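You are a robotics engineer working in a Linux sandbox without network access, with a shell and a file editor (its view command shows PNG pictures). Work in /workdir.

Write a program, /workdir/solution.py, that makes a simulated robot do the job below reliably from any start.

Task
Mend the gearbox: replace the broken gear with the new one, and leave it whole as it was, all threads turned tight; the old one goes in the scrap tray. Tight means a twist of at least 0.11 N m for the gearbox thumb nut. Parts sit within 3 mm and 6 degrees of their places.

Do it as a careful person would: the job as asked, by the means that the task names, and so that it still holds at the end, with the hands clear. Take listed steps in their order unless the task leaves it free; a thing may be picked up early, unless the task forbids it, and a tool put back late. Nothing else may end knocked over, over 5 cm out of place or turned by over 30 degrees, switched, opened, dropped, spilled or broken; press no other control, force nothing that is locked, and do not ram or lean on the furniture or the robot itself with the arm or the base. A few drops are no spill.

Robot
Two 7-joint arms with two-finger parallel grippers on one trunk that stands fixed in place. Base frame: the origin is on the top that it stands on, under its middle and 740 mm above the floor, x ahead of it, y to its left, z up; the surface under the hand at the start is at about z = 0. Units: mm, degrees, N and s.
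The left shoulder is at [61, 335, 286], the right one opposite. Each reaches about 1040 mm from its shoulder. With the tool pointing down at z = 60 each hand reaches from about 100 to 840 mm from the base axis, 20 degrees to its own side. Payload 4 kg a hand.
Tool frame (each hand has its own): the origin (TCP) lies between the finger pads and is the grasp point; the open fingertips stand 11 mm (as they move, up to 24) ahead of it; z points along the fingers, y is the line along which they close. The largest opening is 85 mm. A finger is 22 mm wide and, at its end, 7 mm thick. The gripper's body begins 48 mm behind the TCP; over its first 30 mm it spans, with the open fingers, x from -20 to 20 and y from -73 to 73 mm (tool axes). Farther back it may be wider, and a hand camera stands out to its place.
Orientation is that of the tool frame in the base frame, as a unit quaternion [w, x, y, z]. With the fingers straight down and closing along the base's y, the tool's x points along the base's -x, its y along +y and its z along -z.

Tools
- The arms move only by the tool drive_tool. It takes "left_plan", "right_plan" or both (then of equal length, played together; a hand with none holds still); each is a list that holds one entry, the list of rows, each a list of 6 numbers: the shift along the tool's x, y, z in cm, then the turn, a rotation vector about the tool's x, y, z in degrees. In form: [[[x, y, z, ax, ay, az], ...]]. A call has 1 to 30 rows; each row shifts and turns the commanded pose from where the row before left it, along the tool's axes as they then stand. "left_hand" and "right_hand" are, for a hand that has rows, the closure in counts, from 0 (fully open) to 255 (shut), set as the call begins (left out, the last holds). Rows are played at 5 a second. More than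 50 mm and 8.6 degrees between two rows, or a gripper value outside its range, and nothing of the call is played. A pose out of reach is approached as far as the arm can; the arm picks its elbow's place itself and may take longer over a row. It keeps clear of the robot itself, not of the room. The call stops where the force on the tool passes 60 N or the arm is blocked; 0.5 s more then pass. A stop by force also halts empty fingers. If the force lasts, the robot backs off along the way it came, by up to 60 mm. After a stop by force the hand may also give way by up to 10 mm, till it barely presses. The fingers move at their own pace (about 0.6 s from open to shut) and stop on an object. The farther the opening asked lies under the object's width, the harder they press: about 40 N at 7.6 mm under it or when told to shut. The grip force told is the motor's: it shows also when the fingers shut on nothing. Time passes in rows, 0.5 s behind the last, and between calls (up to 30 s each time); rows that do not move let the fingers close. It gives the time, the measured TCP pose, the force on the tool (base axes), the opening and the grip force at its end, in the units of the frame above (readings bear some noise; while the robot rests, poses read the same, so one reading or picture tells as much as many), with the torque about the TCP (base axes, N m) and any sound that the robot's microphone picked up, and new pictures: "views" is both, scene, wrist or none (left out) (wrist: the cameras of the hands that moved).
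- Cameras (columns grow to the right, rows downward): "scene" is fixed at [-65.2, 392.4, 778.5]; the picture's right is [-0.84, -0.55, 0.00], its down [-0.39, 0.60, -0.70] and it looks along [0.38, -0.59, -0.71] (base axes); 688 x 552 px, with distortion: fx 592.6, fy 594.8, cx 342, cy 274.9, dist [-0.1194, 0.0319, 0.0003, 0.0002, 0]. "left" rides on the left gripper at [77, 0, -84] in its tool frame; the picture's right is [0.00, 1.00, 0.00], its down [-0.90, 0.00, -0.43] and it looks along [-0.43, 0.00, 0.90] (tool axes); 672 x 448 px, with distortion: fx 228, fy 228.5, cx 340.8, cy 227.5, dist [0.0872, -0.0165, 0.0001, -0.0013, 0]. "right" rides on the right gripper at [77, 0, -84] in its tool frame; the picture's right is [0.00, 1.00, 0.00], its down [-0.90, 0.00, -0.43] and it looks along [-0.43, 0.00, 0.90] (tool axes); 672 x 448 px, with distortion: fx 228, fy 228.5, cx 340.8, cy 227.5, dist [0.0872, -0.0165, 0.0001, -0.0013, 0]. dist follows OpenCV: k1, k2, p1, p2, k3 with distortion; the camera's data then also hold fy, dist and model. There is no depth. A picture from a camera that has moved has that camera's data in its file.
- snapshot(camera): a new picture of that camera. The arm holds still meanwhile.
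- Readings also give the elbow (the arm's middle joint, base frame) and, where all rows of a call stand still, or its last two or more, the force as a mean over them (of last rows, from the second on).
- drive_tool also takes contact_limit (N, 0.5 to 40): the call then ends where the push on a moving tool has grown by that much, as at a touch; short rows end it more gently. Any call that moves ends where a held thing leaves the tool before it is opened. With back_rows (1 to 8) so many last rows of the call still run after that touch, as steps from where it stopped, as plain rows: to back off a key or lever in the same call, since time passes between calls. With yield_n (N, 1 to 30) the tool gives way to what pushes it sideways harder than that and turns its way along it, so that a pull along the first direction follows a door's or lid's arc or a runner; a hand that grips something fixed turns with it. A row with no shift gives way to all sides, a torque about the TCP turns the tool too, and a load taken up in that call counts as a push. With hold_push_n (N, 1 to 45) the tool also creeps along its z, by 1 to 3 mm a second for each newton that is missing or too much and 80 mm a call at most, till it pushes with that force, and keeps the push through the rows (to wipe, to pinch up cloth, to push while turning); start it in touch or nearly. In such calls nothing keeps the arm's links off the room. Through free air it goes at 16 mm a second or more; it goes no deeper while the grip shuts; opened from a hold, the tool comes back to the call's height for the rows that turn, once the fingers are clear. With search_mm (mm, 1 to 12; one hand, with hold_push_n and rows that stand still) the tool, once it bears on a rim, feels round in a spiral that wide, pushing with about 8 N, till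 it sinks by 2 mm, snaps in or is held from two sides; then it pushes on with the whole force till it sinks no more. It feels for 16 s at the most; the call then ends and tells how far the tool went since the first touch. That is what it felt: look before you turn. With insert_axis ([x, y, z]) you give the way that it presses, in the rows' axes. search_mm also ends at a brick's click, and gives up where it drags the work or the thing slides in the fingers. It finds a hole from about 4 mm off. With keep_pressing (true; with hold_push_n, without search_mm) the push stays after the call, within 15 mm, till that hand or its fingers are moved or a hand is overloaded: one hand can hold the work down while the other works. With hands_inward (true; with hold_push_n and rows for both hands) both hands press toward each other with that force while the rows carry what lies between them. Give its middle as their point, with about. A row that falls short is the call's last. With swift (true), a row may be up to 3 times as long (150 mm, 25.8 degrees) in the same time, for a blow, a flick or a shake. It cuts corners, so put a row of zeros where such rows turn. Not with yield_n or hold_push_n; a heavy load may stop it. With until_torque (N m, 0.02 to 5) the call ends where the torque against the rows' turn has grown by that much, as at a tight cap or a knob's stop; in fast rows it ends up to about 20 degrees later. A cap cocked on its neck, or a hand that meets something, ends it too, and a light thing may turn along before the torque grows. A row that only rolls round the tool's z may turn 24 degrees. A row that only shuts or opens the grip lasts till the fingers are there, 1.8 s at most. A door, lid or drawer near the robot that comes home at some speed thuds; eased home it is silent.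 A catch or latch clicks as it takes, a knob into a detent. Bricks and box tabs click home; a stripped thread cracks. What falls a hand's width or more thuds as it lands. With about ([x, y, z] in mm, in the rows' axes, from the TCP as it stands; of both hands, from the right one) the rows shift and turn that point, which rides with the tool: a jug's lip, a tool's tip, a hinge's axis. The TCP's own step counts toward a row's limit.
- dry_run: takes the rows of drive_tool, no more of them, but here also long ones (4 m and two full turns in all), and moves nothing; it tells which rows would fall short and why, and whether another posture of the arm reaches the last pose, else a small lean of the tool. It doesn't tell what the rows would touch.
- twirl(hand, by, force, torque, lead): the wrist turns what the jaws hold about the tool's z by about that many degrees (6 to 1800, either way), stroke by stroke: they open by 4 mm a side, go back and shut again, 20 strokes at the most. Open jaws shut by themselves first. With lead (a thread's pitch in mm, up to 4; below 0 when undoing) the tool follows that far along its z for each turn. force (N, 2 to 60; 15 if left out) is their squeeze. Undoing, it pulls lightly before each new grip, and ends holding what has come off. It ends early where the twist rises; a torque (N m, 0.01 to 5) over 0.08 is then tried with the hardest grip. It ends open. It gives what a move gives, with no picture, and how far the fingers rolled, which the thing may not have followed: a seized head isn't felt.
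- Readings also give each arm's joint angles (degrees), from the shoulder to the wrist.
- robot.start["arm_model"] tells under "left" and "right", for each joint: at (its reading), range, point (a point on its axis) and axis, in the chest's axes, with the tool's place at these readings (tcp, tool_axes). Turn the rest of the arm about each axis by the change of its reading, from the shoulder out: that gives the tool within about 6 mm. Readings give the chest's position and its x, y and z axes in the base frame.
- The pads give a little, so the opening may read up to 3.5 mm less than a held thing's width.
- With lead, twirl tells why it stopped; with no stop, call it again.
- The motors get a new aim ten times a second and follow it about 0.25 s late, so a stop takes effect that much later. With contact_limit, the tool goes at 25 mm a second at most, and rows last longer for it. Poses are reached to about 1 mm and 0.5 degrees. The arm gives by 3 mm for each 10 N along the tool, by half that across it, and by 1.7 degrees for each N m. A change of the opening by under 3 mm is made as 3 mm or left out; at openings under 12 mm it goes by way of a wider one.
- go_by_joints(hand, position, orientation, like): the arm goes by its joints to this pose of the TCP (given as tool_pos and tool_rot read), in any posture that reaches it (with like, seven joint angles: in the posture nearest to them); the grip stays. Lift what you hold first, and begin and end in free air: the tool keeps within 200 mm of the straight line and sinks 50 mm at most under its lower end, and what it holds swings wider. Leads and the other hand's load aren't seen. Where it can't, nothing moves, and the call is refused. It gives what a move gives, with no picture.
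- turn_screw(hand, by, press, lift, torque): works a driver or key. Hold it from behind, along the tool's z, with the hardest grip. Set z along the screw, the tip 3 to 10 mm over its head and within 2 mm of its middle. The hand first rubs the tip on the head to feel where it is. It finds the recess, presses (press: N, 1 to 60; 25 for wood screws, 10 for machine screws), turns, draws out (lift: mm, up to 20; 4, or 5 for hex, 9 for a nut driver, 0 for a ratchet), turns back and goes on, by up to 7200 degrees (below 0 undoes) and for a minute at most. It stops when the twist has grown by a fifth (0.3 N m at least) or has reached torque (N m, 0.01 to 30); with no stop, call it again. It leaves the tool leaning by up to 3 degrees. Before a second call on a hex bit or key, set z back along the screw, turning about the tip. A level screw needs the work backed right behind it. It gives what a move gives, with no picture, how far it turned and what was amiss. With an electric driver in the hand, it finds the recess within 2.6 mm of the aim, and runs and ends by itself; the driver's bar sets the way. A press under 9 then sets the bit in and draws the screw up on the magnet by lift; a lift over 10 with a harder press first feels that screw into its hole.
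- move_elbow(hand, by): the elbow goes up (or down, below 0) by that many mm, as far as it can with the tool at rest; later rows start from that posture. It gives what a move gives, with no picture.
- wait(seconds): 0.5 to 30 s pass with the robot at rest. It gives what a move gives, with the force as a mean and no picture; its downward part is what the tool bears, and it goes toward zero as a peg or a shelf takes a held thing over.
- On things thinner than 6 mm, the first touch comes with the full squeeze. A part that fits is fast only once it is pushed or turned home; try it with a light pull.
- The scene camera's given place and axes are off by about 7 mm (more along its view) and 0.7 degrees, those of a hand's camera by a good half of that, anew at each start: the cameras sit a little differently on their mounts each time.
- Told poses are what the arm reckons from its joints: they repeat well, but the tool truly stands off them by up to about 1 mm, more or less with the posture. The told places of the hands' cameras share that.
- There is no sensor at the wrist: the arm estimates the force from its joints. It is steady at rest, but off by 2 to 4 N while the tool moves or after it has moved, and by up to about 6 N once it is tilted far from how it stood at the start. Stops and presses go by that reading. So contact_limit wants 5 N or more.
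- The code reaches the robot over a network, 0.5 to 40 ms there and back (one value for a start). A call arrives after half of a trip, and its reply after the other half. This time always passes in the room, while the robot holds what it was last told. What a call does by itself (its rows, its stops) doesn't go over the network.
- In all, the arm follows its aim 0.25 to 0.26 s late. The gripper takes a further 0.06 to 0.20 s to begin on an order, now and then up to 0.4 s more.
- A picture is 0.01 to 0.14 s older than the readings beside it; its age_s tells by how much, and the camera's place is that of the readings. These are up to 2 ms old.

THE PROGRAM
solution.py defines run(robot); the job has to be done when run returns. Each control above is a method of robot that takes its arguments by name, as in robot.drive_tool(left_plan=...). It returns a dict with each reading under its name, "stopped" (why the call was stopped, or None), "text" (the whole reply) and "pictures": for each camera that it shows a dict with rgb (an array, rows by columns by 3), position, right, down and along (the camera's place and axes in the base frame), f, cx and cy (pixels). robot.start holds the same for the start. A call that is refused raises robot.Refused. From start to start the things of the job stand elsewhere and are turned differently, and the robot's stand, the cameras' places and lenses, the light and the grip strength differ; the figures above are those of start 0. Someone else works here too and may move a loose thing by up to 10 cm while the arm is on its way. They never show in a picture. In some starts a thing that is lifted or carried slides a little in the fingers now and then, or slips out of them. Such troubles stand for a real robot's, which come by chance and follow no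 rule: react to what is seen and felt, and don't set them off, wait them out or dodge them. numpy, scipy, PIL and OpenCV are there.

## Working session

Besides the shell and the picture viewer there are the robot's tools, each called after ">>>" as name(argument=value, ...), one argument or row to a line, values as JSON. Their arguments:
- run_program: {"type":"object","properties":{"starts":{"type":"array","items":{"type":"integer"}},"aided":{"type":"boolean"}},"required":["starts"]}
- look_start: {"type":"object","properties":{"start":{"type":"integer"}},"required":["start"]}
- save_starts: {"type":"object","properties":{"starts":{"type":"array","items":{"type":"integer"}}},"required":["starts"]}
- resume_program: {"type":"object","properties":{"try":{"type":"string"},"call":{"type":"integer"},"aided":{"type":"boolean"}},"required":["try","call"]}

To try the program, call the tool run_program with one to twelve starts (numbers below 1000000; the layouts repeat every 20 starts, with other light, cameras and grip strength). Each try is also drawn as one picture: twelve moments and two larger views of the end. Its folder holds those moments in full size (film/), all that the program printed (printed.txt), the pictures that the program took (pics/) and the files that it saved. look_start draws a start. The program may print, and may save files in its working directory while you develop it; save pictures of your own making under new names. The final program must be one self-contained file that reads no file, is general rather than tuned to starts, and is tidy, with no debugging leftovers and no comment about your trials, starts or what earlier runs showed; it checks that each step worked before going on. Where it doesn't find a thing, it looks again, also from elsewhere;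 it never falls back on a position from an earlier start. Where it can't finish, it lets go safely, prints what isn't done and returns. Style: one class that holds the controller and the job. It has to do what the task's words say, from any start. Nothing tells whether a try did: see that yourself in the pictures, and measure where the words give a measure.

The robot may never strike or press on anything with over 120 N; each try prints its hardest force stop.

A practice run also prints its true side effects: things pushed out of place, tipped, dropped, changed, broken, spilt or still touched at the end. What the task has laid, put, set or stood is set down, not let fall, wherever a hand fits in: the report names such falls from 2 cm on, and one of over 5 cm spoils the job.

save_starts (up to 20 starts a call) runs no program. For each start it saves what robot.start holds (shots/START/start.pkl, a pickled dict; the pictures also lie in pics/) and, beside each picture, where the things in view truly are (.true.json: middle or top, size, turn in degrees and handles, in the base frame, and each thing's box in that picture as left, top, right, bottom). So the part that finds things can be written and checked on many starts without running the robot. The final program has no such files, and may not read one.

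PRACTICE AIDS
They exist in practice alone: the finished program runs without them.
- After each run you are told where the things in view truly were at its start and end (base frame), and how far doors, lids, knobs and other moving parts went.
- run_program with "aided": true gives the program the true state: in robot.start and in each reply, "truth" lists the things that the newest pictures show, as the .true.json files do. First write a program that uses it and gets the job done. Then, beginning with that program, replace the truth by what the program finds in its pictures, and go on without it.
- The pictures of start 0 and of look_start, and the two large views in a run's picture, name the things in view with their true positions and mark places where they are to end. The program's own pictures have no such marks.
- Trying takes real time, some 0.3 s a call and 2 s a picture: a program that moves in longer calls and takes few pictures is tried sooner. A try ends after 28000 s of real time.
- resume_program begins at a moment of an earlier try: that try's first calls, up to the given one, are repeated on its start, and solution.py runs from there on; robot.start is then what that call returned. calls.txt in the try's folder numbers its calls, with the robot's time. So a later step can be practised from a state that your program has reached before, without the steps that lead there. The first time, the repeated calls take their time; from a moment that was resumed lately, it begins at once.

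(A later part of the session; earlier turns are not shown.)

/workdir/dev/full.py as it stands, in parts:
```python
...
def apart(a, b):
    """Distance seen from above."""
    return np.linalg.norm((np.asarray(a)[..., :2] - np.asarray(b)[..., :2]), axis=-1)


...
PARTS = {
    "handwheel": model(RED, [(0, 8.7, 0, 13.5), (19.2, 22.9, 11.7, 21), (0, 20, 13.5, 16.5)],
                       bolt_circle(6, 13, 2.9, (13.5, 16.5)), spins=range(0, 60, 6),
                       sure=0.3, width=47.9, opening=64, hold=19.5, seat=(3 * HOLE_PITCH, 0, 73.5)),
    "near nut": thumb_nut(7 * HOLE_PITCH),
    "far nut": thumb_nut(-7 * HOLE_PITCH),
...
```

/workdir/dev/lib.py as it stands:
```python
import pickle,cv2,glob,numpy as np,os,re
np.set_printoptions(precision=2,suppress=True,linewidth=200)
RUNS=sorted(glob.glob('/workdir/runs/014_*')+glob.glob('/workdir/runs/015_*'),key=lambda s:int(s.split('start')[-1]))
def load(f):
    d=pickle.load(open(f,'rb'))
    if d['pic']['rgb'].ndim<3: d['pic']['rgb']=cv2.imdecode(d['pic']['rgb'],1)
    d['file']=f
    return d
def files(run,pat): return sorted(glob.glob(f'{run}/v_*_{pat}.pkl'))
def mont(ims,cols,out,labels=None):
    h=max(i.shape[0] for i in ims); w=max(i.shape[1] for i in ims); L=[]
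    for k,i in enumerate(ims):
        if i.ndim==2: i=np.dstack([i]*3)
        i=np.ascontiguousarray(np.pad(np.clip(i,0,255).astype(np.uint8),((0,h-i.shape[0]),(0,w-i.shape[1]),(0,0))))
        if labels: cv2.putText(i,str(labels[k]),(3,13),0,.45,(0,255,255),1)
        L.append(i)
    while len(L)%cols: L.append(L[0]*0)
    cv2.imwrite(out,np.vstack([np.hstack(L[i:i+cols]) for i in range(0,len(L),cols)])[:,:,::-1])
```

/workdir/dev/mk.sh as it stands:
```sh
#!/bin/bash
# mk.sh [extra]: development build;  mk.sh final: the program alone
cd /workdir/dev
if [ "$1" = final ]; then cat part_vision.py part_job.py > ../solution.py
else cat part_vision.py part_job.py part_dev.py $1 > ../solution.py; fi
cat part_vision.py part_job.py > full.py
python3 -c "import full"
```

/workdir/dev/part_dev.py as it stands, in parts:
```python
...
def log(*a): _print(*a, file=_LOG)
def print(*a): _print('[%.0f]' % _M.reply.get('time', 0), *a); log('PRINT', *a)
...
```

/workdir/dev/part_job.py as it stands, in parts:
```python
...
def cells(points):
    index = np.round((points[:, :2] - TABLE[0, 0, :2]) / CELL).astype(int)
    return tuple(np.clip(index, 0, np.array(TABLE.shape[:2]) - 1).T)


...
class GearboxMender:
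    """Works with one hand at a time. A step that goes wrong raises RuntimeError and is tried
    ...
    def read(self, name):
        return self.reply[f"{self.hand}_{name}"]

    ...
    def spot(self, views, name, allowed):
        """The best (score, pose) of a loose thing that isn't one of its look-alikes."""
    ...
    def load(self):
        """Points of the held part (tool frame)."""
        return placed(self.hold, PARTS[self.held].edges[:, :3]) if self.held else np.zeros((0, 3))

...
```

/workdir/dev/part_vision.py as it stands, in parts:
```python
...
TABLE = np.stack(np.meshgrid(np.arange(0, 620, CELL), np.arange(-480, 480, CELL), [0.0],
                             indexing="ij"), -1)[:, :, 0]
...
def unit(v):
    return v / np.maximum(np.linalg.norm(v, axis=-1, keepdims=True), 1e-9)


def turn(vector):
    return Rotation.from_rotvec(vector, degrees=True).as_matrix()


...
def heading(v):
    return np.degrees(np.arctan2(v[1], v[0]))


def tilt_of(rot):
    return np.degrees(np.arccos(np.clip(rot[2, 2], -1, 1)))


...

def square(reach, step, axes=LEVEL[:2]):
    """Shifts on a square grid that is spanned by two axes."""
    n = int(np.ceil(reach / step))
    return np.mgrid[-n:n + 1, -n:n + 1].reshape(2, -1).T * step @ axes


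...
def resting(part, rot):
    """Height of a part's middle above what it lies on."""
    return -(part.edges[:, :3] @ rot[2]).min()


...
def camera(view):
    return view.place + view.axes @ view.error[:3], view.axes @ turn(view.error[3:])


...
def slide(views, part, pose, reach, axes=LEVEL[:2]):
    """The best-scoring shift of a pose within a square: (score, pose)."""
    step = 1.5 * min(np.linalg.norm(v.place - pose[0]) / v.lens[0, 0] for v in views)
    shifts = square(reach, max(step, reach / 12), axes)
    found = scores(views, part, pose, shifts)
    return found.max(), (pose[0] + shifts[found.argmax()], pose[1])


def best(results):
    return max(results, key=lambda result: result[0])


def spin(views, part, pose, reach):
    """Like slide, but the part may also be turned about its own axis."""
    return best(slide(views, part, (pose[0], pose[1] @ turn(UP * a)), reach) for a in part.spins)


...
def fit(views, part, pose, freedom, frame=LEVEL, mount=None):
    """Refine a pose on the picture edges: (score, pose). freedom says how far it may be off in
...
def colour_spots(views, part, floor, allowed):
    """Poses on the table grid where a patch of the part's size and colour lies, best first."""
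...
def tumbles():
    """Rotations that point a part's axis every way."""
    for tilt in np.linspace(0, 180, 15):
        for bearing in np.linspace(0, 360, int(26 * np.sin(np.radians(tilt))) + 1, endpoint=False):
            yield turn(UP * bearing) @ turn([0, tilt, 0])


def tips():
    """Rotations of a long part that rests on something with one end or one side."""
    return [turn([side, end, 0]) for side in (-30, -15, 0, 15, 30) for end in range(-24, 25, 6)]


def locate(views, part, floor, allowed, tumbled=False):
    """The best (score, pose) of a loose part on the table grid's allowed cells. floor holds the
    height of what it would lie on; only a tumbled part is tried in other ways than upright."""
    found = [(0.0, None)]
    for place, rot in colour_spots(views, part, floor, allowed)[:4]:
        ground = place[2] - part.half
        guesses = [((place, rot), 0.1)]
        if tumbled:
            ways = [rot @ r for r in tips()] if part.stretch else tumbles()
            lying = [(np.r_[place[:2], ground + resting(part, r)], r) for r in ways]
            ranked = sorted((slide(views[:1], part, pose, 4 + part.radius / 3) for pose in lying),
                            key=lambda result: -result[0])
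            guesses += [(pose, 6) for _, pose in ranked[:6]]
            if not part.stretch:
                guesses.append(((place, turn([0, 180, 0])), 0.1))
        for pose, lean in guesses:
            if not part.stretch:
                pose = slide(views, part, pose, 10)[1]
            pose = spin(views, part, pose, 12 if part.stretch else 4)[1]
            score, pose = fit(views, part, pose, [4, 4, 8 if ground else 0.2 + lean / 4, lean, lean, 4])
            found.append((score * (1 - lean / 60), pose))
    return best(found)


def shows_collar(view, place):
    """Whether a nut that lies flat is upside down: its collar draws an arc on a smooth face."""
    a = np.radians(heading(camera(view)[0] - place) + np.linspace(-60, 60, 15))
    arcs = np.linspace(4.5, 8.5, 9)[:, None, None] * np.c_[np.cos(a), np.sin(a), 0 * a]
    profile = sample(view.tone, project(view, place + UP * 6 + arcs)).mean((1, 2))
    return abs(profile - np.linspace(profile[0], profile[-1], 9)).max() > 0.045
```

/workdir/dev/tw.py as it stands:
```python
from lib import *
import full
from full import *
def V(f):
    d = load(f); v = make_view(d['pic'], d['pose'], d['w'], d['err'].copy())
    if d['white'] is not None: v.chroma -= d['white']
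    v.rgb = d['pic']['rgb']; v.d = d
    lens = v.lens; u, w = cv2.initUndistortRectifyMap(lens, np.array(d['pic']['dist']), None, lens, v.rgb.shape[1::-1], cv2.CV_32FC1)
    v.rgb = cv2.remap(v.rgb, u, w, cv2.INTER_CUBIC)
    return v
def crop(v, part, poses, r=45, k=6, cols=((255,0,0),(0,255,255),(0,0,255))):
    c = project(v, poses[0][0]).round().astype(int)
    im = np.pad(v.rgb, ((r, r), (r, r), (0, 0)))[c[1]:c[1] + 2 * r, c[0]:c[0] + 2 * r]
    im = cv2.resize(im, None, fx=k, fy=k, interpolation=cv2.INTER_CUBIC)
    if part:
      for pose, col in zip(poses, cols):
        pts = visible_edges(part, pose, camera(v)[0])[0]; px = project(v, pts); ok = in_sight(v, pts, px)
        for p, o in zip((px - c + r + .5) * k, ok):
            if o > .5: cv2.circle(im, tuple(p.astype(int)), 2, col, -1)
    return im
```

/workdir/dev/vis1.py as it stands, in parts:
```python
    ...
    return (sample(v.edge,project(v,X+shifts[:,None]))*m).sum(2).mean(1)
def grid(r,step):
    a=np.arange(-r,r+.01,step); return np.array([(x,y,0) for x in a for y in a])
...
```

```bash
cd /workdir/runs/029_start0; awk '/DROP handwheel \[316/,0' log.txt | cut -c1-250 | grep -v free_spot | head -70
```

```text
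PRINT DROP handwheel [316.2  65.3 115.1]
#102 140.2 move r 2 [302.7  97.7 103.1] y-89.5 t0 F [-1.3  0.7 -1.2] w 72.7 el620 {'right_hand': 38} 
#103 141.5 move r 1 [302.8  97.6 103.4] y-89.7 t0 F [-1.6  0.6 -1.5] w 0.0 el620 {'right_hand': 255} 
PRINT handwheel: it slipped out of the fingers
#106 142.5 move r 2 [303.1  97.1 130.9] y-89.6 t0 F [ 0.1  0.9 -1.1] w 0.0 el631  
#107 145.8 move r 14 [303.1  97.7 133. ] y15.2 t0 F [ 0.9  1.2 -0.7] w 85.3 el622 {'right_hand': 0} 
#108 snap 21
#111 152.2 move r 29 [302.6  97.4 133. ] y164.7 t0 F [0.6 1.3 0.3] w 85.3 el619 {'right_hand': 0} 
#112 snap 22
#115 155.9 move r 15 [303.4  98.  133.3] y-89.8 t0 F [ 0.  -0.6 -1.2] w 85.3 el631 {'right_hand': 0} 
#116 snap 23
   > spot handwheel 0.64 [224.3  81.6  10.9] h156.7 t180 cpu 3.2
   > inspect handwheel [224.3  81.6  10.9] h156.7 t180 TRUE [225.0, 83.0, 11.0] y-79.0 t180 cpu 3.5
#119 162.7 move r 15 [224.4  81.8  79.8] y15.1 t0 F [ 1.  -0.4 -0.9] w 85.3 el621 {'right_hand': 0} 
#120 snap 24
#123 169.2 move r 29 [224.2  82.2  79.7] y165.1 t0 F [ 0.4  1.5 -0.5] w 85.3 el615 {'right_hand': 0} 
#124 snap 25
#127 172.0 move r 11 [224.4  81.5  79.7] y-119.7 t0 F [-0.3  0.1 -0.9] w 85.3 el629 {'right_hand': 0} 
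#128 snap 26
   > spot handwheel 0.71 [224.5  81.6  11.2] h160.3 t180 cpu 4.4
   > inspect handwheel [224.5  81.6  11.2] h160.3 t180 TRUE [225.0, 83.0, 11.0] y-79.0 t180 cpu 4.7
#131 182.4 move r 25 [224.7  58.9  74.6] y90.0 t33 F [ 0.4  0.6 -1. ] w 62.3 el626 {'right_hand': 69} 
#132 183.9 touch r 5 [225.1  59.2  52.9] y89.9 t33 F [ 0.3  0.7 -1.5] w 62.3 el603 {'contact_limit': 10} 
#133 snap 27
     fit pick_up 0.50 [225.1  83.   11.3] h160.4 t180
#134 186.2 touch r 8 [224.5  76.2  28.1] y90.0 t33 F [ 0.  -0.5 -1.3] w 62.3 el576 {'contact_limit': 10} 
#135 187.9 settle r 6 [225.   75.9  27.6] y90.1 t33 F [ 0.  -0.2 -0.5] w 62.3 el575  
#136 189.5 close_ r 1 [225.   75.8  27.7] y90.1 t33 F [ 0.1 -0.2 -0.4] w 47.9 el575 {'right_hand': 255} 
#139 191.6 move r 6 [224.9  75.7  75.3] y90.2 t33 F [ 0.8 -1.1 -0.5] w 47.9 el626  
#140 200.2 move r 28 [255.7 169.7  78.6] y-150.0 t55 F [ 0.9 -1.7 -1.5] w 47.9 el526  
#141 204.5 touch r 21 [255.9 169.4  31.7] y-150.0 t55 F [0.5 0.6 1.2] w 47.9 el482 {'contact_limit': 7} row 19 (right hand): CONTACT; the
#142 205.7 releas r 1 [255.9 169.3  31.5] y-149.9 t55 F [0.8 0.7 0.3] w 66.2 el482 {'right_hand': 57} 
#143 dry right hand would fall short: row 8, 9, 10, 11, 12 (row 8: joint 7 at its end (1 is at the shoulder); short by 2.0 mm and 15.0 degrees; another posture of the arm reaches the last pose)
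#144 dry right hand would fall short: row 8, 9, 10, 11, 12, 13 (row 8: joint 7 at its end (1 is at the shoulder); short by 1.0 mm and 15.0 degrees; another posture of the arm reaches the last pose)
#145 dry right hand would fall short: row 8, 9, 10, 11, 12 (row 8: joint 7 at its end (1 is at the shoulder); short by 2.0 mm and 15.0 degrees; another posture of the arm reaches the last pose)
#146 dry right hand would fall short: row 8, 9, 10, 11, 12, 13, 14 (row 8: joint 7 at its end (1 is at the shoulder); short by 3.0 mm and 15.0 degrees; another posture of the arm reaches the last pose)
#147 dry right hand would fall short: row 8, 9, 10, 11 (row 8: joint 7 at its end (1 is at the shoulder); short by 3.0 mm and 15.0 degrees; another posture of the arm reaches the last pose)
PRINT handwheel: this hand cannot get at it
#149 207.0 move r 3 [256.2 169.   82.8] y-149.9 t55 F [ 1.3 -0.5 -0.1] w 66.2 el531  
#150 213.8 move r 30 [ 326.9 -156.   317.4] y-92.6 t0 F [-0.7  0.5 -1.3] w 66.2 el561  
#151 214.5 move r 1 [ 330.9 -170.3  329.8] y-90.2 t0 F [0.7 0.1 0.1] w 66.2 el548  
#152 dry right hand would fall short: row 3, 4, 5, 6, 7, 8, 9 (row 3: joint 6, 7 at its end (1 is at the shoulder); short by 11.0 mm and 0.0 degrees; another posture of the arm reaches the last pose)
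PRINT handwheel: the place is out of reach
#154 215.3 move r 1 [ 331.  -170.3  329.7] y-90.2 t0 F [ 0.6 -0.1  0.4] w 66.2 el548  
#155 dry right hand would fall short: row 3, 4, 5, 6, 7, 8, 9 (row 3: joint 6, 7 at its end (1 is at the shoulder); short by 11.0 mm and 0.0 degrees; another posture of the arm reaches the last pose)
PRINT handwheel: the place is out of reach
#157 216.0 move r 1 [ 330.9 -170.3  329.7] y-90.2 t0 F [ 0.4 -0.2  0.2] w 66.2 el548  
#158 dry right hand would fall short: row 3, 4, 5, 6, 7, 8, 9 (row 3: joint 6, 7 at its end (1 is at the shoulder); short by 11.0 mm and 0.0 degrees; another posture of the arm reaches the last pose)
PRINT handwheel: the place is out of reach
#160 216.8 move r 1 [ 330.9 -170.3  329.8] y-90.2 t0 F [ 0.4 -0.2  0.4] w 66.2 el548  
#161 dry right hand would fall short: row 3, 4, 5, 6, 7, 8, 9 (row 3: joint 6, 7 at its end (1 is at the shoulder); short by 11.0 mm and 0.0 degrees; another posture of the arm reaches the last pose)
PRINT handwheel: the place is out of reach
#163 217.5 move r 1 [ 330.9 -170.3  329.7] y-90.2 t0 F [ 0.4 -0.3  0.4] w 66.2 el548  
#164 dry right hand would fall short: row 3, 4, 5, 6, 7, 8, 9 (row 3: joint 6, 7 at its end (1 is at the shoulder); short by 11.0 mm and 0.0 degrees; another posture of the arm reaches the last pose)
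PRINT handwheel: the place is out of reach
#166 218.3 move r 1 [ 330.9 -170.3  329.8] y-90.2 t0 F [ 0.4 -0.1  0.4] w 66.2 el548  
#167 dry right hand would fall short: row 3, 4, 5, 6, 7, 8, 9 (row 3: joint 6, 7 at its end (1 is at the shoulder); short by 11.0 mm and 0.0 degrees; another posture of the arm reaches the last pose)
PRINT handwheel: the place is out of reach
#169 219.1 move r 1 [ 330.9 -170.3  329.7] y-90.2 t0 F [ 0.5 -0.1  0.4] w 66.2 el548  
#170 dry right hand would fall short: row 3, 4, 5, 6, 7, 8, 9 (row 3: joint 6, 7 at its end (1 is at the shoulder); short by 11.0 mm and 0.0 degrees; another posture of the arm reaches the last pose)
PRINT handwheel: the place is out of reach
PRINT Stopped, as too many tries with the handwheel. Not done: strip handwheel, strip near nut, strip far nut, strip top plate, strip yellow gear, scrap broken gear, mount new gear, mount yellow gear, mount top plate, mount far nut, mount near nut, m
#171 220.0 releas r 1 [ 330.9 -170.3  329.7] y-90.2 t0 F [ 0.5 -0.1  0.4] w 84.2 el548 {'right_hand': 2} 
#173 220.7 move r 1 [ 330.9 -170.3  329.7] y-90.2 t0 F [0.5 0.  0.3] w 84.2 el548  
#174 dry right hand would fall short: row 3, 4, 5, 6, 7, 8, 9 (row 3: joint 6, 7 at its end (1 is at the shoulder); short by 11.0 mm and 0.0 degrees; another posture of the arm reaches the last pose)
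PRINT The hand is not clear, as the place is out of reach.
```

```bash
cd /workdir/runs/029_start2; grep "=====\|>\|PRINT" log.txt | grep -v free_spot | cut -c1-200 | awk '/strip handwheel/,/strip near/'; awk '/DROP yellow/,0' log.txt | cut -c1-220 | grep -v "free_spot\|snap\| dry " | head -64
```

```text
===== strip handwheel call 48
   > inspect handwheel [388.6 -11.9  73.5] h89.8 t0 TRUE [388.0, -12.0, 74.0] y-90.0 t0 cpu 0.2
PRINT DROP handwheel [362.9   7.8 107.9]
PRINT handwheel: it slipped out of the fingers
   > spot handwheel 0.66 [296.2   6.6  11. ] h152.9 t180 cpu 3.0
   > inspect handwheel [296.2   6.6  11. ] h152.9 t180 TRUE [297.0, 7.0, 11.0] y-86.0 t180 cpu 3.4
   > spot handwheel 0.66 [296.5   6.7  10.9] h153.8 t180 cpu 2.9
   > inspect handwheel [296.5   6.7  10.9] h153.8 t180 TRUE [297.0, 7.0, 11.0] y-86.0 t180 cpu 3.2
   > spot handwheel 0.48 [334.2 147.   23.1] h132.6 t88 cpu 3.8
   > inspect handwheel [334.2 147.   23.1] h132.6 t88 TRUE [334.0, 148.0, 24.0] y135.0 t90 cpu 4.1
===== strip near nut call 117
PRINT DROP yellow gear [262.9   9.4  98.8]
#445 700.5 move r 2 [293.9 -15.   99.1] y-90.2 t0 F [-1.   0.7  1.5] w 41.3 el605 {'right_hand': 132} 
#446 701.6 move r 1 [293.9 -14.9  98.9] y-90.2 t0 F [-1.2  0.6  1.7] w 0.0 el605 {'right_hand': 255} 
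PRINT yellow gear: it slipped out of the fingers
#449 702.6 move r 2 [293.9 -15.1 121.1] y-90.2 t0 F [-1.5 -0.1 -1.1] w 0.0 el615  
#450 706.1 move r 15 [293.6 -15.1 120.9] y15.2 t0 F [-1.9 -0.2  0.5] w 84.7 el528 {'right_hand': 0} 
#454 712.6 move r 29 [294.1 -14.6 120.9] y165.1 t0 F [-1.3 -1.9  1.1] w 84.7 el654 {'right_hand': 0} 
#458 716.4 move r 15 [293.8 -14.6 120.8] y-89.8 t0 F [-0.2 -1.2  1.5] w 84.7 el614 {'right_hand': 0} 
   > spot yellow gear 0.55 [319.1  -9.8  20.3] h-152.1 t163 cpu 4.4
   > inspect yellow gear [319.1  -9.8  20.3] h-152.1 t163 TRUE [319.0, -10.0, 20.0] y-107.0 t163 cpu 4.8
#462 724.4 move r 15 [319.4  -9.6 120.6] y15.1 t0 F [-0.9 -0.5  0.2] w 84.7 el518 {'right_hand': 0} 
#466 730.5 move r 27 [319.3  -9.9 120.8] y179.9 t0 F [ 0.2 -0.3  1.9] w 84.7 el643 {'right_hand': 0} 
#470 733.8 move r 13 [318.6  -9.8 120.6] y-90.0 t0 F [ 0.8 -0.6  1.1] w 84.7 el603 {'right_hand': 0} 
   > spot yellow gear 0.54 [318.9  -9.8  20. ] h-151.5 t163 cpu 4.4
   > inspect yellow gear [318.9  -9.8  20. ] h-151.5 t163 TRUE [319.0, -10.0, 20.0] y-107.0 t163 cpu 4.8
#474 741.7 move r 13 [314.2 -10.3  76. ] y1.8 t0 F [ 0.1 -1.8  1.8] w 76.8 el517 {'right_hand': 25} 
#475 743.0 touch r 4 [314.5 -10.1  56.3] y1.7 t0 F [-0.3 -0.7  3.6] w 76.8 el503 {'contact_limit': 10} 
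     fit pick_up 0.57 [319.3  -9.8  20. ] h-151.8 t163
#477 745.2 touch r 8 [314.8 -10.6  26.9] y1.7 t0 F [-0.5  0.4  1.9] w 76.8 el488 {'contact_limit': 10} 
#478 746.9 settle r 6 [315.   -9.5  27.5] y1.7 t0 F [-0.7 -1.4  1.1] w 76.8 el488  
#479 748.6 close_ r 1 [315.   -9.5  27.5] y1.7 t0 F [-1.3 -1.9  3.4] w 55.7 el488 {'right_hand': 255} 
PRINT yellow gear: it has to be set down and taken anew
#482 750.5 move r 6 [314.8  -9.7  75.4] y1.6 t0 F [-0.9 -1.2 -1.9] w 55.7 el514  
#483 754.4 move r 17 [210.5 112.2  77.5] y-90.0 t33 F [-1.6 -1.3 -1.2] w 55.7 el457  
#484 758.9 touch r 21 [210.1 112.6  29.2] y-89.9 t33 F [-0.3 -1.8 -0.6] w 55.7 el431 {'contact_limit': 7} row 20 (right hand): CONTACT; the
#485 759.8 releas r 1 [210.1 112.7  29.2] y-89.9 t33 F [ 0.4 -1.9 -0.3] w 74.4 el431 {'right_hand': 34} 
#488 761.0 move r 3 [210.3 112.3  86.8] y-90.1 t33 F [ 0.7 -1.7 -1.3] w 74.4 el466  
#489 765.4 move r 19 [210.  104.7  84.3] y15.3 t0 F [ 0.3 -1.1  0.7] w 85.2 el499 {'right_hand': 0} 
#493 772.0 move r 29 [210.5 105.2  84.1] y164.9 t0 F [-0.6 -1.   1.4] w 85.2 el615 {'right_hand': 0} 
#497 775.7 move r 15 [209.9 104.8  83.9] y-90.0 t0 F [-0.2  0.   0.8] w 85.2 el573 {'right_hand': 0} 
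   > spot yellow gear 0.56 [211.4  91.3  18.5] h150.4 t180 cpu 5.7
   > inspect yellow gear [211.4  91.3  18.5] h150.4 t180 TRUE [211.0, 91.0, 18.0] y151.0 t180 cpu 6.1
#501 783.9 move r 9 [200.5 109.6  76.2] y-60.1 t32 F [ 0.4 -2.4 -0.3] w 77.3 el486 {'right_hand': 25} 
#502 786.1 touch r 5 [200.6 109.5  65.4] y-60.0 t32 F [-0.3 -3.1  1.3] w 77.3 el387 {'contact_limit': 10}  right hand out of reach, approached as far as the arm can: row 3 (row 3: the arm would meet the other arm; short 
     fit pick_up 0.48 [211.3  90.8  18.5] h150.1 t180
#504 788.3 touch r 8 [208.5  95.3  40.5] y-59.9 t32 F [-1.1 -1.3  2.6] w 77.3 el418 {'contact_limit': 10} 
#505 790.1 settle r 6 [208.   95.2  40.5] y-60.2 t32 F [-0.4 -1.8  0.3] w 77.3 el418  
#506 790.8 move r 1 [208.8  96.2  25.3] y-60.2 t32 F [-0.8 -1.3  1.4] w 77.3 el409  
#507 792.4 close_ r 1 [208.8  95.9  25.9] y-60.2 t32 F [-0.8 -1.4  0.7] w 55.7 el410 {'right_hand': 255} 
PRINT yellow gear: it has to be set down and taken anew
#510 794.5 move r 7 [209.7  95.   75.1] y-60.2 t32 F [ 0.9 -2.2 -1.4] w 55.7 el440  
#511 799.1 move r 18 [246.2 180.2  84.2] y-104.7 t56 F [-3.4 -0.2  0.6] w 55.7 el369  
#512 803.6 touch r 20 [246.1 181.5  33.3] y-105.2 t56 F [-2.8  1.1  4.9] w 55.7 el311 {'contact_limit': 7} row 20 (right hand): CONTACT; the
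#513 804.7 releas r 1 [245.9 180.5  33.3] y-105.2 t56 F [-2.8  1.4  4. ] w 73.7 el310 {'right_hand': 34} 
#516 805.9 move r 3 [246.1 179.7  92.3] y-105.2 t56 F [-1.8  0.9  2.7] w 73.7 el374  
#517 811.6 move r 24 [248.3 187.6  93.3] y14.9 t1 F [-1.2 -2.1  0.8] w 85.2 el407 {'right_hand': 0} 
#521 818.1 move r 29 [248.5 188.4  93.3] y164.9 t1 F [-0.3 -1.   1.1] w 85.2 el517 {'right_hand': 0} 
#525 821.8 move r 15 [248.5 188.4  93.3] y-89.8 t1 F [ 0.5 -1.4  1.9] w 85.2 el456 {'right_hand': 0} 
   > spot yellow gear 0.29 [237.3 190.4  27.9] h164.9 t90 cpu 5.3
   > inspect yellow gear [237.3 190.4  27.9] h164.9 t90 TRUE [237.0, 191.0, 28.0] y165.0 t90 cpu 5.7
#529 828.5 move r 3 [238.9 192.4  94.4] y-104.9 t1 F [ 0.1 -0.3  0.5] w 77.3 el465 {'right_hand': 25} 
#530 830.2 touch r 6 [237.9 192.6  67.5] y-104.8 t1 F [ 0.9 -0.9  2.7] w 77.3 el453 {'contact_limit': 10} 
     fit pick_up 0.37 [237.4 190.7  27.9] h164.6 t90
#532 832.4 touch r 8 [237.8 193.3  37.5] y-104.8 t1 F [-0.8 -1.4  1.7] w 77.3 el434 {'contact_limit': 10} 
#533 834.1 settle r 6 [238.3 192.8  37.3] y-104.9 t1 F [-1.3 -0.6  0.5] w 77.3 el435  
#534 835.8 close_ r 1 [238.3 192.8  37.3] y-104.9 t1 F [-1.3 -1.1  0.7] w 55.2 el435 {'right_hand': 255} 
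PRINT yellow gear: it has to be set down and taken anew
#537 837.9 move r 7 [238.3 192.1  87.4] y-104.9 t1 F [-2.1 -0.5 -1.6] w 55.2 el462  
#538 840.5 move r 9 [246.6 181.5  74.4] y-104.9 t56 F [-2.4  0.   1.8] w 55.2 el332  
#539 844.8 touch r 20 [246.1 182.3  26. ] y-104.8 t56 F [-3.1 -0.4  6.6] w 55.2 el280 {'contact_limit': 7} row 18 (right hand): CONTACT; the
#540 845.7 releas r 1 [246.1 182.2  25.9] y-104.8 t56 F [-3.3  0.1  6.3] w 73.7 el280 {'right_hand': 35} 
#543 846.9 move r 3 [245.9 180.9  74.3] y-104.8 t55 F [-3.   0.6  1.9] w 73.7 el330  
#544 852.5 move r 24 [248.5 187.6  79.5] y15.1 t1 F [-0.5 -0.7  0.6] w 85.2 el383 {'right_hand': 0} 
#548 859.0 move r 29 [248.  187.7  80.4] y165.0 t1 F [-0.6 -0.4  1.6] w 85.2 el491 {'right_hand': 0} 
```

```bash
cd /workdir/runs/029_start4; awk '/DROP top plate/,0' log.txt | cut -c1-200 | grep "snap\|>" | head -24; cd ../029_start3;  awk '/DROP top plate \[262/,0' log.txt | cut -c1-200 | head -40 | tail -18; cd /workdir/dev; cat > t25.py <<'EOF'
from tw import *
import sys
ims=[V(f).rgb for f in sys.argv[1:]]
while len(ims)%2: ims.append(ims[0]*0)
cv2.imwrite('a.png',np.vstack([np.hstack(ims[i:i+2]) for i in range(0,len(ims),2)])[...,::-1])
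EOF
```

```text
#244 snap 28
#248 snap 29
#252 snap 30
   > spot top plate 0.17 [342.1 -53.8  36.6] h109.0 t10 cpu 4.3
   > inspect top plate None TRUE [345.0, -53.0, 38.0] y-71.0 t47 cpu 4.7
#256 snap 31
#260 snap 32
#264 snap 33
   > spot top plate 0.17 [342.  -53.6  36.5] h109.0 t11 cpu 4.1
   > inspect top plate None TRUE [345.0, -53.0, 38.0] y-71.0 t47 cpu 4.5
#268 snap 34
   > spot top plate 0.38 [345.2 -52.8  36.9] h109.0 t45 cpu 5.3
#272 snap 35
#276 snap 36
#280 snap 37
   > spot top plate 0.15 [342.9 -53.3  37.3] h109.8 t11 cpu 6.4
   > inspect top plate None TRUE [345.0, -53.0, 38.0] y-71.0 t47 cpu 6.8
#284 snap 38
   > spot top plate 0.44 [346.4 -52.1  37.5] h108.9 t47 cpu 6.0
#288 snap 39
#292 snap 40
#296 snap 41
   > spot top plate 0.16 [342.7 -53.5  36.8] h109.7 t11 cpu 6.0
   > inspect top plate None TRUE [345.0, -53.0, 38.0] y-71.0 t47 cpu 6.4
#496 772.7 move r 5 [205.4  19.6  81.6] y-87.8 t0 F [ 0.7 -0.2 -0.2] w 60.0 el620 {'right_hand': 75} 
#497 774.7 touch r 7 [205.1  19.5  48.2] y-87.8 t0 F [ 0.  -0.9  0.6] w 60.0 el605 {'contact_limit': 10} 
#498 snap 72
     fit pick_up 0.42 [206.4  16.   -0.8] h92.8 t2
#499 776.4 touch r 8 [206.5  19.7  39. ] y-88.1 t1 F [ 1.5 -0.6  2.3] w 60.0 el602 {'contact_limit': 10} row 5 (right hand): CONTACT; the 
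PRINT top plate: something is in the fingers' way
#502 777.8 move r 3 [205.6  19.8  81.2] y-88.1 t0 F [ 0.7 -0.3 -1. ] w 60.0 el621  
#503 781.1 move r 14 [206.2  15.1 140.5] y14.9 t0 F [ 0.6 -0.9 -1.9] w 84.8 el578 {'right_hand': 0} 
#504 snap 73
#507 787.7 move r 29 [205.9  15.2 139.9] y164.7 t0 F [ 0.2 -0.9  0.5] w 84.8 el672 {'right_hand': 0} 
#508 snap 74
#511 791.5 move r 15 [205.8  15.2 139.7] y-89.8 t0 F [ 0.1 -0.4 -1.4] w 84.8 el649 {'right_hand': 0} 
#512 snap 75
   > spot top plate 0.27 [206.1  14.2   1.3] h92.8 t8 cpu 5.4
   > inspect top plate [206.1  14.2   1.3] h92.8 t8 TRUE [205.0, 15.0, 5.0] y-88.0 t180 cpu 5.8
#515 798.7 move r 6 [212.7  20.2  91.1] y-87.3 t8 F [ 1.4 -0.2 -0.8] w 60.0 el603 {'right_hand': 75} 
#516 801.1 touch r 9 [212.1  20.1  49.2] y-87.3 t8 F [ 1.3  1.2 -0.4] w 60.0 el581 {'contact_limit': 10} 
#517 snap 76
```

```bash
cd /workdir/dev; python3 t25.py ../runs/029_start4/v_028.pkl ../runs/029_start4/v_030.pkl ../runs/029_start3/v_073.pkl ../runs/029_start3/v_075.pkl
```

```text
(no output)
```

View /workdir/dev/a.png

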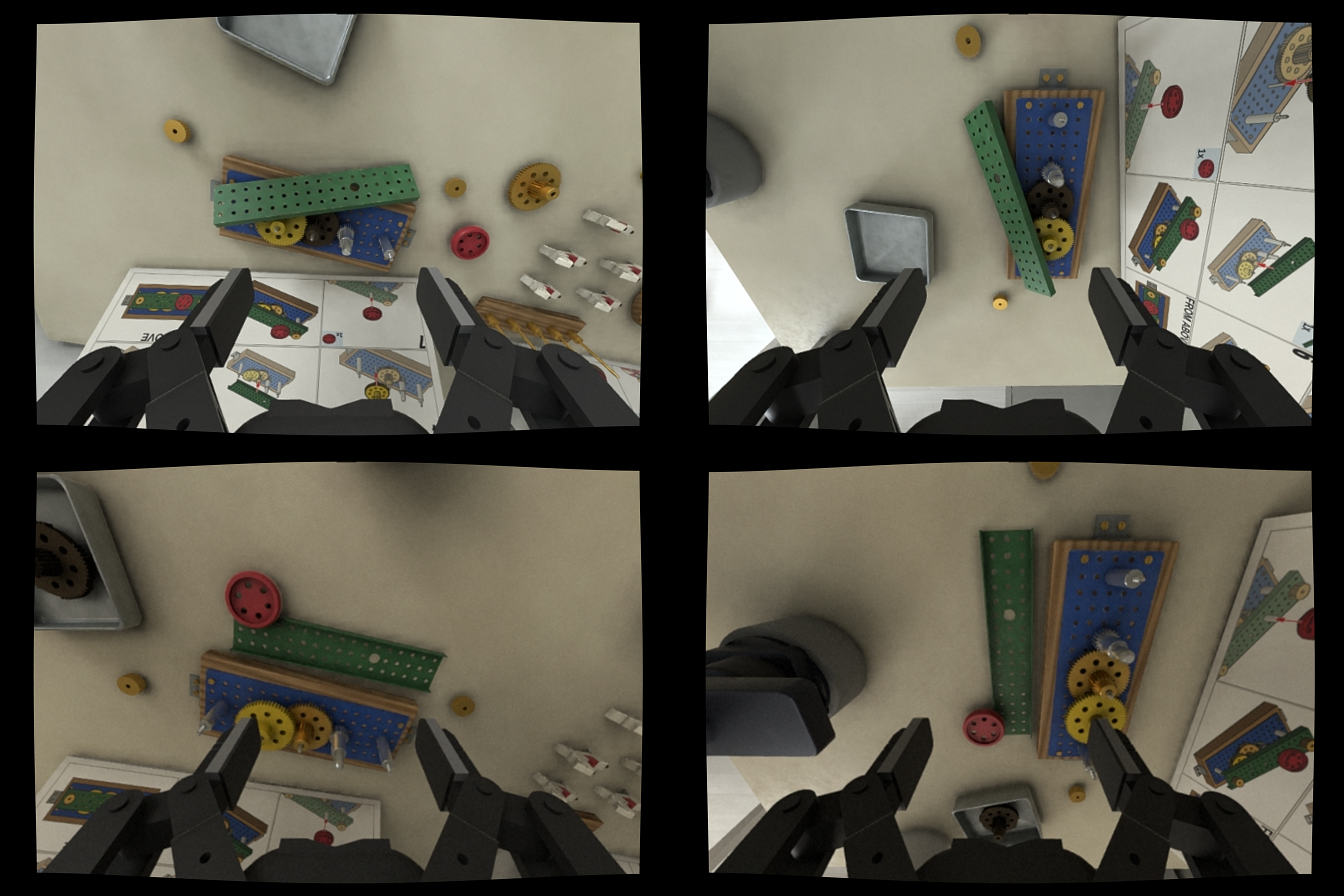

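```bash
cd /workdir/dev; cat > t26.py <<'EOF'
from tw import *
import sys, time
def setup(fs, name):
    views=[V(f) for f in fs]; d=views[0].d
    m=GearboxMender.__new__(GearboxMender); m.hand=d['hand']; m.boxes={m.hand:d['box']}; m.places=d['places']; m.doubtful={name}; m.clutter=np.zeros(TABLE.shape[:2])
    return m, views
if __name__=='__main__':
  for run,ks in (('029_start4',(28,29,30)),('029_start4',(35,36,37)),('029_start3',(73,74,75))):
    m,views=setup(['/workdir/runs/%s/v_%03d.pkl'%(run,k) for k in ks],'top plate')
    t0=time.time(); s,p=m.spot(views,'top plate',np.ones(TABLE.shape[:2],bool))
    print(run,'%.2f'%s,p[0],heading(p[1][:,0]),tilt_of(p[1]),time.time()-t0,[t for t in views[0].d['truth'] if 'plate' in t['name']][0]['centre'])
EOF
python3 - <<'EOF'
s=open('part_vision.py').read()
s=s.replace('''    return [turn([side, end, 0]) for side in (-30, -15, 0, 15, 30) for end in range(-24, 25, 6)]''','''    return [turn([0, end, 0]) @ turn([side, 0, 0])
            for side in range(-60, 61, 15) for end in range(-24, 25, 6)]''')
open('part_vision.py','w').write(s)
EOF
./mk.sh; python3 t26.py; grep -n "plate" ../shots/0/pics/*scene.true.json | head; python3 - <<'EOF'
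import json,glob
for f in glob.glob('/workdir/shots/0/pics/*scene*.true.json'):
    d=json.load(open(f))
    L=d if isinstance(d,list) else d.get('things',d)
    print([t for t in L if 'plate' in str(t)][:1])
EOF
```

```text
029_start4 0.22 [ 548.48 -139.09   18.67] 71.47267905035899 46.018901495021325 13.655351400375366 [345.0, -53.0, 38.0]
029_start4 0.21 [346.59 -45.81  67.08] 109.00140040918674 58.07239225251733 15.857718706130981 [345.0, -53.0, 38.0]
029_start3 0.28 [215.21  14.54  22.62] 93.4212523080282 65.43629241608156 11.888927221298218 [205.0, 15.0, 5.0]
1:{"time_s": 0.0, "things": [{"name": "steel pinion", "centre": [338.0, 38.0, 49.0], "size": [18.0, 18.0, 55.0], "yaw": -90.0, "tilt": 0, "foot_top_z": [22.0, 77.0]}, {"name": "new gear", "centre": [412.0, 187.0, 18.0], "size": [56.0, 56.0, 36.0], "yaw": -40.0, "tilt": 0, "foot_top_z": [0.0, 36.0]}, {"name": "yellow gear", "centre": [338.0, -38.0, 40.0], "size": [56.0, 56.0, 36.0], "yaw": -90.0, "tilt": 0, "foot_top_z": [22.0, 58.0], "box": [259, 335, 296, 365]}, {"name": "green top plate", "centre": [338.0, 0.0, 55.0], "size": [216.0, 44.0, 10.0], "yaw": -90.0, "tilt": 0, "foot_top_z": [51.0, 60.0], "box": [201, 308, 314, 419]}, {"name": "gearbox thumb nut", "centre": [338.0, 89.0, 66.0], "size": [23.0, 23.0, 12.0], "yaw": -90.0, "tilt": 0, "foot_top_z": [60.0, 72.0], "box": [212, 386, 230, 404]}, {"name": "gearbox thumb nut", "centre": [338.0, -89.0, 66.0], "size": [23.0, 23.0, 12.0], "yaw": -90.0, "tilt": 0, "foot_top_z": [60.0, 72.0], "box": [288, 310, 302, 324]}, {"name": "red handwheel", "centre": [338.0, 38.0, 74.0], "size": [48.0, 48.0, 21.0], "yaw": -90.0, "tilt": 0, "foot_top_z": [63.0, 84.0], "box": [226, 352, 260, 382]}, {"name": "broken gear", "centre": [338.0, 0.0, 40.0], "size": [56.0, 56.0, 36.0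], "yaw": -90.0, "tilt": 0, "foot_top_z": [22.0, 58.0], "box": [248, 359, 282, 386]}, {"name": "scrap tray", "top": [233.0, -262.0, 4.0], "size": [100.0, 90.0], "yaw": -57.0}, {"name": "leaflet", "centre": [575.0, -15.0, 133.0], "size": [420.0, 193.0, 265.0], "yaw": -91.0, "tilt": 0, "foot_top_z": [0.0, 265.0], "box": [-14, 118, 281, 380]}, {"name": "brass pole", "centre": [428.0, 299.0, 47.0], "size": [12.0, 12.0, 84.0], "yaw": -90.0, "tilt": 0, "foot_top_z": [5.0, 89.0]}, {"name": "brass pole", "centre": [428.0, 337.0, 47.0], "size": [12.0, 12.0, 84.0], "yaw": -90.0, "tilt": 0, "foot_top_z": [5.0, 89.0]}, {"name": "scrap tray", "centre": [233.0, -262.0, 12.0], "size": [110.0, 100.0, 24.0], "yaw": -57.0, "tilt": 0, "foot_top_z": [0.0, 24.0], "box": [374, 275, 435, 329]}, {"name": "white horse", "centre": [358.0, 344.0, 22.0], "size": [56.0, 12.0, 44.0], "yaw": -97.0, "tilt": 0, "foot_top_z": [0.0, 44.0], "box": [65, 549, 78, 559]}, {"name": "brass pole", "centre": [428.0, 375.0, 47.0], "size": [12.0, 12.0, 84.0], "yaw": -90.0, "tilt": 0, "foot_top_z": [5.0, 89.0], "box": [10, 509, 39, 539]}, {"name": "white horse", "centre": [303.0, 340.0, 22.0], "size": [56.0, 12.0, 44.0], "yaw": -87.0, "tilt": 0, "foot_top_z": [0.0, 44.0]}]}
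[{'name': 'green top plate', 'centre': [338.0, 0.0, 55.0], 'size': [216.0, 44.0, 10.0], 'yaw': -90.0, 'tilt': 0, 'foot_top_z': [51.0, 60.0], 'box': [201, 308, 314, 419]}]
```

```bash
cd /workdir/dev; python3 - <<'EOF'
s=open('part_vision.py').read()
s=s.replace('''    """Shifts on a square grid that is spanned by two axes."""
    n = int(np.ceil(reach / step))
    return np.mgrid[-n:n + 1, -n:n + 1].reshape(2, -1).T * step @ axes''','''    """Shifts on a grid that is spanned by some axes."""
    n = int(np.ceil(reach / step))
    return (np.indices([2 * n + 1] * len(axes)).reshape(len(axes), -1).T - n) * step @ axes''').replace('def square(','def grid(').replace('shifts = square(','shifts = grid(').replace('within a square:','within reach:')
old=s[s.index('def locate(views'):s.index('def shows_collar')]
new='''def align(views, part, pose, freedom):
    """Bring a rough pose onto the picture edges: (score, pose)."""
    if not part.stretch:
        pose = slide(views, part, pose, 10)[1]
    return fit(views, part, spin(views, part, pose, 12 if part.stretch else 4)[1], freedom)


def locate(views, part, floor, allowed, tumbled=False):
    """The best (score, pose) of a loose part on the table grid's allowed cells. floor holds the
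    height of what it would lie on. Only a tumbled part is tried in other ways than upright:
    in one view first, then along that view's line of sight in all of them."""
    found = [(0.0, None)]
    for place, rot in colour_spots(views, part, floor, allowed)[:4]:
        ground = place[2] - part.half
        for way in [rot, rot @ turn([180, 0, 0])][:1 + tumbled]:
            found.append(align(views, part, (place, way), [4, 4, 8 if ground else 0.2, 0.1, 0.1, 4]))
        for view in views * tumbled:
            ways = [rot @ r for r in tips()] if part.stretch else tumbles()
            lying = [(np.r_[place[:2], ground + resting(part, r)], r) for r in ways]
            ranked = sorted((slide([view], part, pose, 4 + part.radius / 3) for pose in lying),
                            key=lambda result: -result[0])
            for _, pose in ranked[:3]:
                pose = align([view], part, pose, [4, 4, 8, 6, 6, 4])[1]
                sight = unit(pose[0] - camera(view)[0])
                pose = slide(views, part, pose, 30, sight[None])[1]
                score, pose = fit(views, part, pose, [4, 4, 4, 6, 6, 4])
                found.append((0.9 * score, pose))
    return best(found)


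'''
s=s.replace(old,new)
open('part_vision.py','w').write(s)
EOF
./mk.sh; python3 t26.py
```

```text
029_start4 0.43 [345.96 -52.27  37.83] 109.0109921924318 47.30082269120525 20.370720624923706 [345.0, -53.0, 38.0]
029_start4 0.47 [346.07 -52.16  37.84] 108.98506826288288 47.4022494103531 24.2223162651062 [345.0, -53.0, 38.0]
029_start3 0.56 [206.35  13.52   4.92] -87.77929384165043 179.97905086432667 20.24093747138977 [205.0, 15.0, 5.0]
```

```bash
cd /workdir/dev; cat > t27.py <<'EOF'
from t26 import *
import re
TN = {'handwheel':'red handwheel','near nut':'gearbox thumb nut','far nut':'gearbox thumb nut','top plate':'green top plate','yellow gear':'yellow gear','broken gear':'broken gear','new gear':'new gear','scrap tray':'scrap tray'}
def cases(pats):
    out=[]
    for pat in pats:
      for r in sorted(glob.glob('/workdir/runs/'+pat)):
        ks=[]; n=0
        for l in open(r+'/log.txt'):
            m=re.match(r'#\d+ snap (\d+)',l)
            if m: ks.append(int(m.group(1)))
            m=re.match(r'\s+> spot ([a-z ]+?) (-?\d\.\d\d) (.*) cpu',l)
            if m and len(ks)==3 and m.group(1)!='scrap tray' and n<14: out.append((r,ks,m.group(1),m.group(2)+' '+m.group(3))); n+=1
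            if '> spot' in l or '> inspect' in l or 'fit pick_up' in l or '> check' in l or 'measure' in l: ks=[]
    return out
def job(c):
    r,ks,name,old=c
    m,views=setup(['%s/v_%03d.pkl'%(r,k) for k in ks],name)
    ctr=views[0].tool[0]
    t0=time.time(); s,p=m.spot(views,name,apart(TABLE,ctr)<140)
    T=[t for v in views for t in v.d['truth'] if t['name']==TN[name]]
    if not T or p is None: return 'BAD %s %s %s none %.2f'%(r[14:],ks,name,s)
    t=min(T,key=lambda t:np.linalg.norm(t['centre']-p[0]))
    e=np.linalg.norm(t['centre']-p[0]); et=abs(tilt_of(p[1])-t['tilt'])
    return '%s %s %s %s %.2f err %.1f tilt %.0f/%d true %s  %.0fs | old %s'%('BAD' if (e>3.5 or et>8 or s<PARTS[name].sure) else 'ok',r[14:],ks[0],name,s,e,tilt_of(p[1]),t['tilt'],t['centre'],time.time()-t0,old)
if __name__=='__main__':
    from multiprocessing import Pool
    C=cases(sys.argv[1:])
    with Pool(2) as p: R=p.map(job,C,1)
    print(len(R),'cases; mean s',np.mean([float(x) for l in R for x in re.findall(r' (\d+)s \|',l)]))
    for l in R:
        if l.startswith('BAD'): print(l)
EOF
export OMP_NUM_THREADS=1 OPENBLAS_NUM_THREADS=1; time python3 t27.py '02[378]_*' '029_start[0125]'
```

```text
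60 cases; mean s 16.017241379310345
BAD 023_start2 38 yellow gear 0.08 err 26.7 tilt 54/0 true [388.0, -88.0, 40.0]  13s | old 0.05 [383.9 -94.4  92.2] h-21.0 t126
BAD 023_start9 33 broken gear 0.44 err 163.8 tilt 51/30 true [269.0, -130.0, 25.0]  46s | old 0.40 [ 269.3 -128.5   25.7] h64.5 t31
BAD 027_start34 37 top plate 0.73 err 0.6 tilt 180/0 true [299.0, -40.0, 5.0]  30s | old 0.55 [299.4 -40.1   4.7] h89.9 t0
BAD 027_start34 41 top plate 0.74 err 0.6 tilt 180/0 true [299.0, -40.0, 5.0]  29s | old 0.55 [299.4 -40.1   4.7] h89.9 t0
BAD 027_start34 45 top plate 0.74 err 0.7 tilt 180/0 true [299.0, -40.0, 5.0]  28s | old 0.55 [299.6 -40.    4.7] h89.9 t0
BAD 027_start34 49 top plate 0.73 err 0.7 tilt 180/0 true [299.0, -40.0, 5.0]  27s | old 0.54 [299.4 -40.    4.7] h89.9 t0
BAD 027_start34 53 top plate 0.73 err 0.6 tilt 180/0 true [299.0, -40.0, 5.0]  29s | old 0.54 [299.5 -40.1   4.9] h89.9 t0
BAD 027_start34 57 top plate 0.73 err 0.7 tilt 180/0 true [299.0, -40.0, 5.0]  29s | old 0.54 [299.5 -40.    4.8] h89.9 t0
BAD 027_start34 61 top plate 0.73 err 0.7 tilt 180/0 true [299.0, -40.0, 5.0]  29s | old 0.55 [299.6 -40.1   4.8] h89.9 t0
BAD 027_start34 65 top plate 0.73 err 0.7 tilt 180/0 true [299.0, -40.0, 5.0]  30s | old 0.53 [299.5 -40.    4.7] h89.9 t0
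BAD 027_start34 69 top plate 0.73 err 0.8 tilt 180/0 true [299.0, -40.0, 5.0]  30s | old 0.55 [299.5 -40.    4.5] h89.9 t0
BAD 027_start35 [52, 53, 54] near nut none 0.53
BAD 027_start35 [55, 56, 57] near nut none 0.56
BAD 029_start2 76 yellow gear 0.22 err 3.9 tilt 90/90 true [237.0, 191.0, 28.0]  14s | old 0.29 [237.3 190.4  27.9] h164.9 t90
BAD 029_start5 48 top plate 0.76 err 1.5 tilt 180/0 true [274.0, -51.0, 5.0]  27s | old 0.54 [275.3 -50.8   4.4] h89.1 t0
real	7m51.604s
user	15m34.797s
sys	0m0.813s
```

```bash
cd /workdir/dev; export OMP_NUM_THREADS=1; cat > t28.py <<'EOF'
from t26 import *
run,k,name=sys.argv[1],int(sys.argv[2]),sys.argv[3]
m,views=setup(['/workdir/runs/%s/v_%03d.pkl'%(run,i) for i in (k,k+1,k+2)],name)
s,p=m.spot(views,name,apart(TABLE,views[0].tool[0])<140)
print(s,p[0],tilt_of(p[1]), {k:v[0] for k,v in m.places.items()})
cv2.imwrite('a.png',np.hstack([crop(v,PARTS[name],[p],55,4) for v in views])[...,::-1])
EOF
python3 t28.py 023_start9 33 'broken gear'
```

```text
0.44050685658306254 [378.35  -9.52  43.52] 50.731814522957364 {'new gear': array([293.02, 259.91,  18.18]), 'scrap tray': array([ 223.15, -187.49,   12.08]), 'handwheel': array([ 336.12, -228.58,   10.5 ]), 'near nut': array([347.91, 192.42,   5.99]), 'far nut': array([158.05, -85.18,   6.  ]), 'top plate': array([223.37,  57.26,   4.87]), 'yellow gear': array([ 410.53, -292.44,   17.87]), 'broken gear': array([ 238.65, -161.49,   65.7 ])}Traceback (most recent call last):
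  File "/workdir/dev/t28.py", line 6, in <module>
    cv2.imwrite('a.png',np.hstack([crop(v,PARTS[name],[p],55,4) for v in views])[...,::-1])
                                   ~~~~^^^^^^^^^^^^^^^^^^^^^^^^
  File "/workdir/dev/tw.py", line 14, in crop
    im = cv2.resize(im, None, fx=k, fy=k, interpolation=cv2.INTER_CUBIC)
cv2.error: OpenCV(4.12.0) /io/opencv/modules/imgproc/src/resize.cpp:4208: error: (-215:Assertion failed) !ssize.empty() in function 'resize'
```

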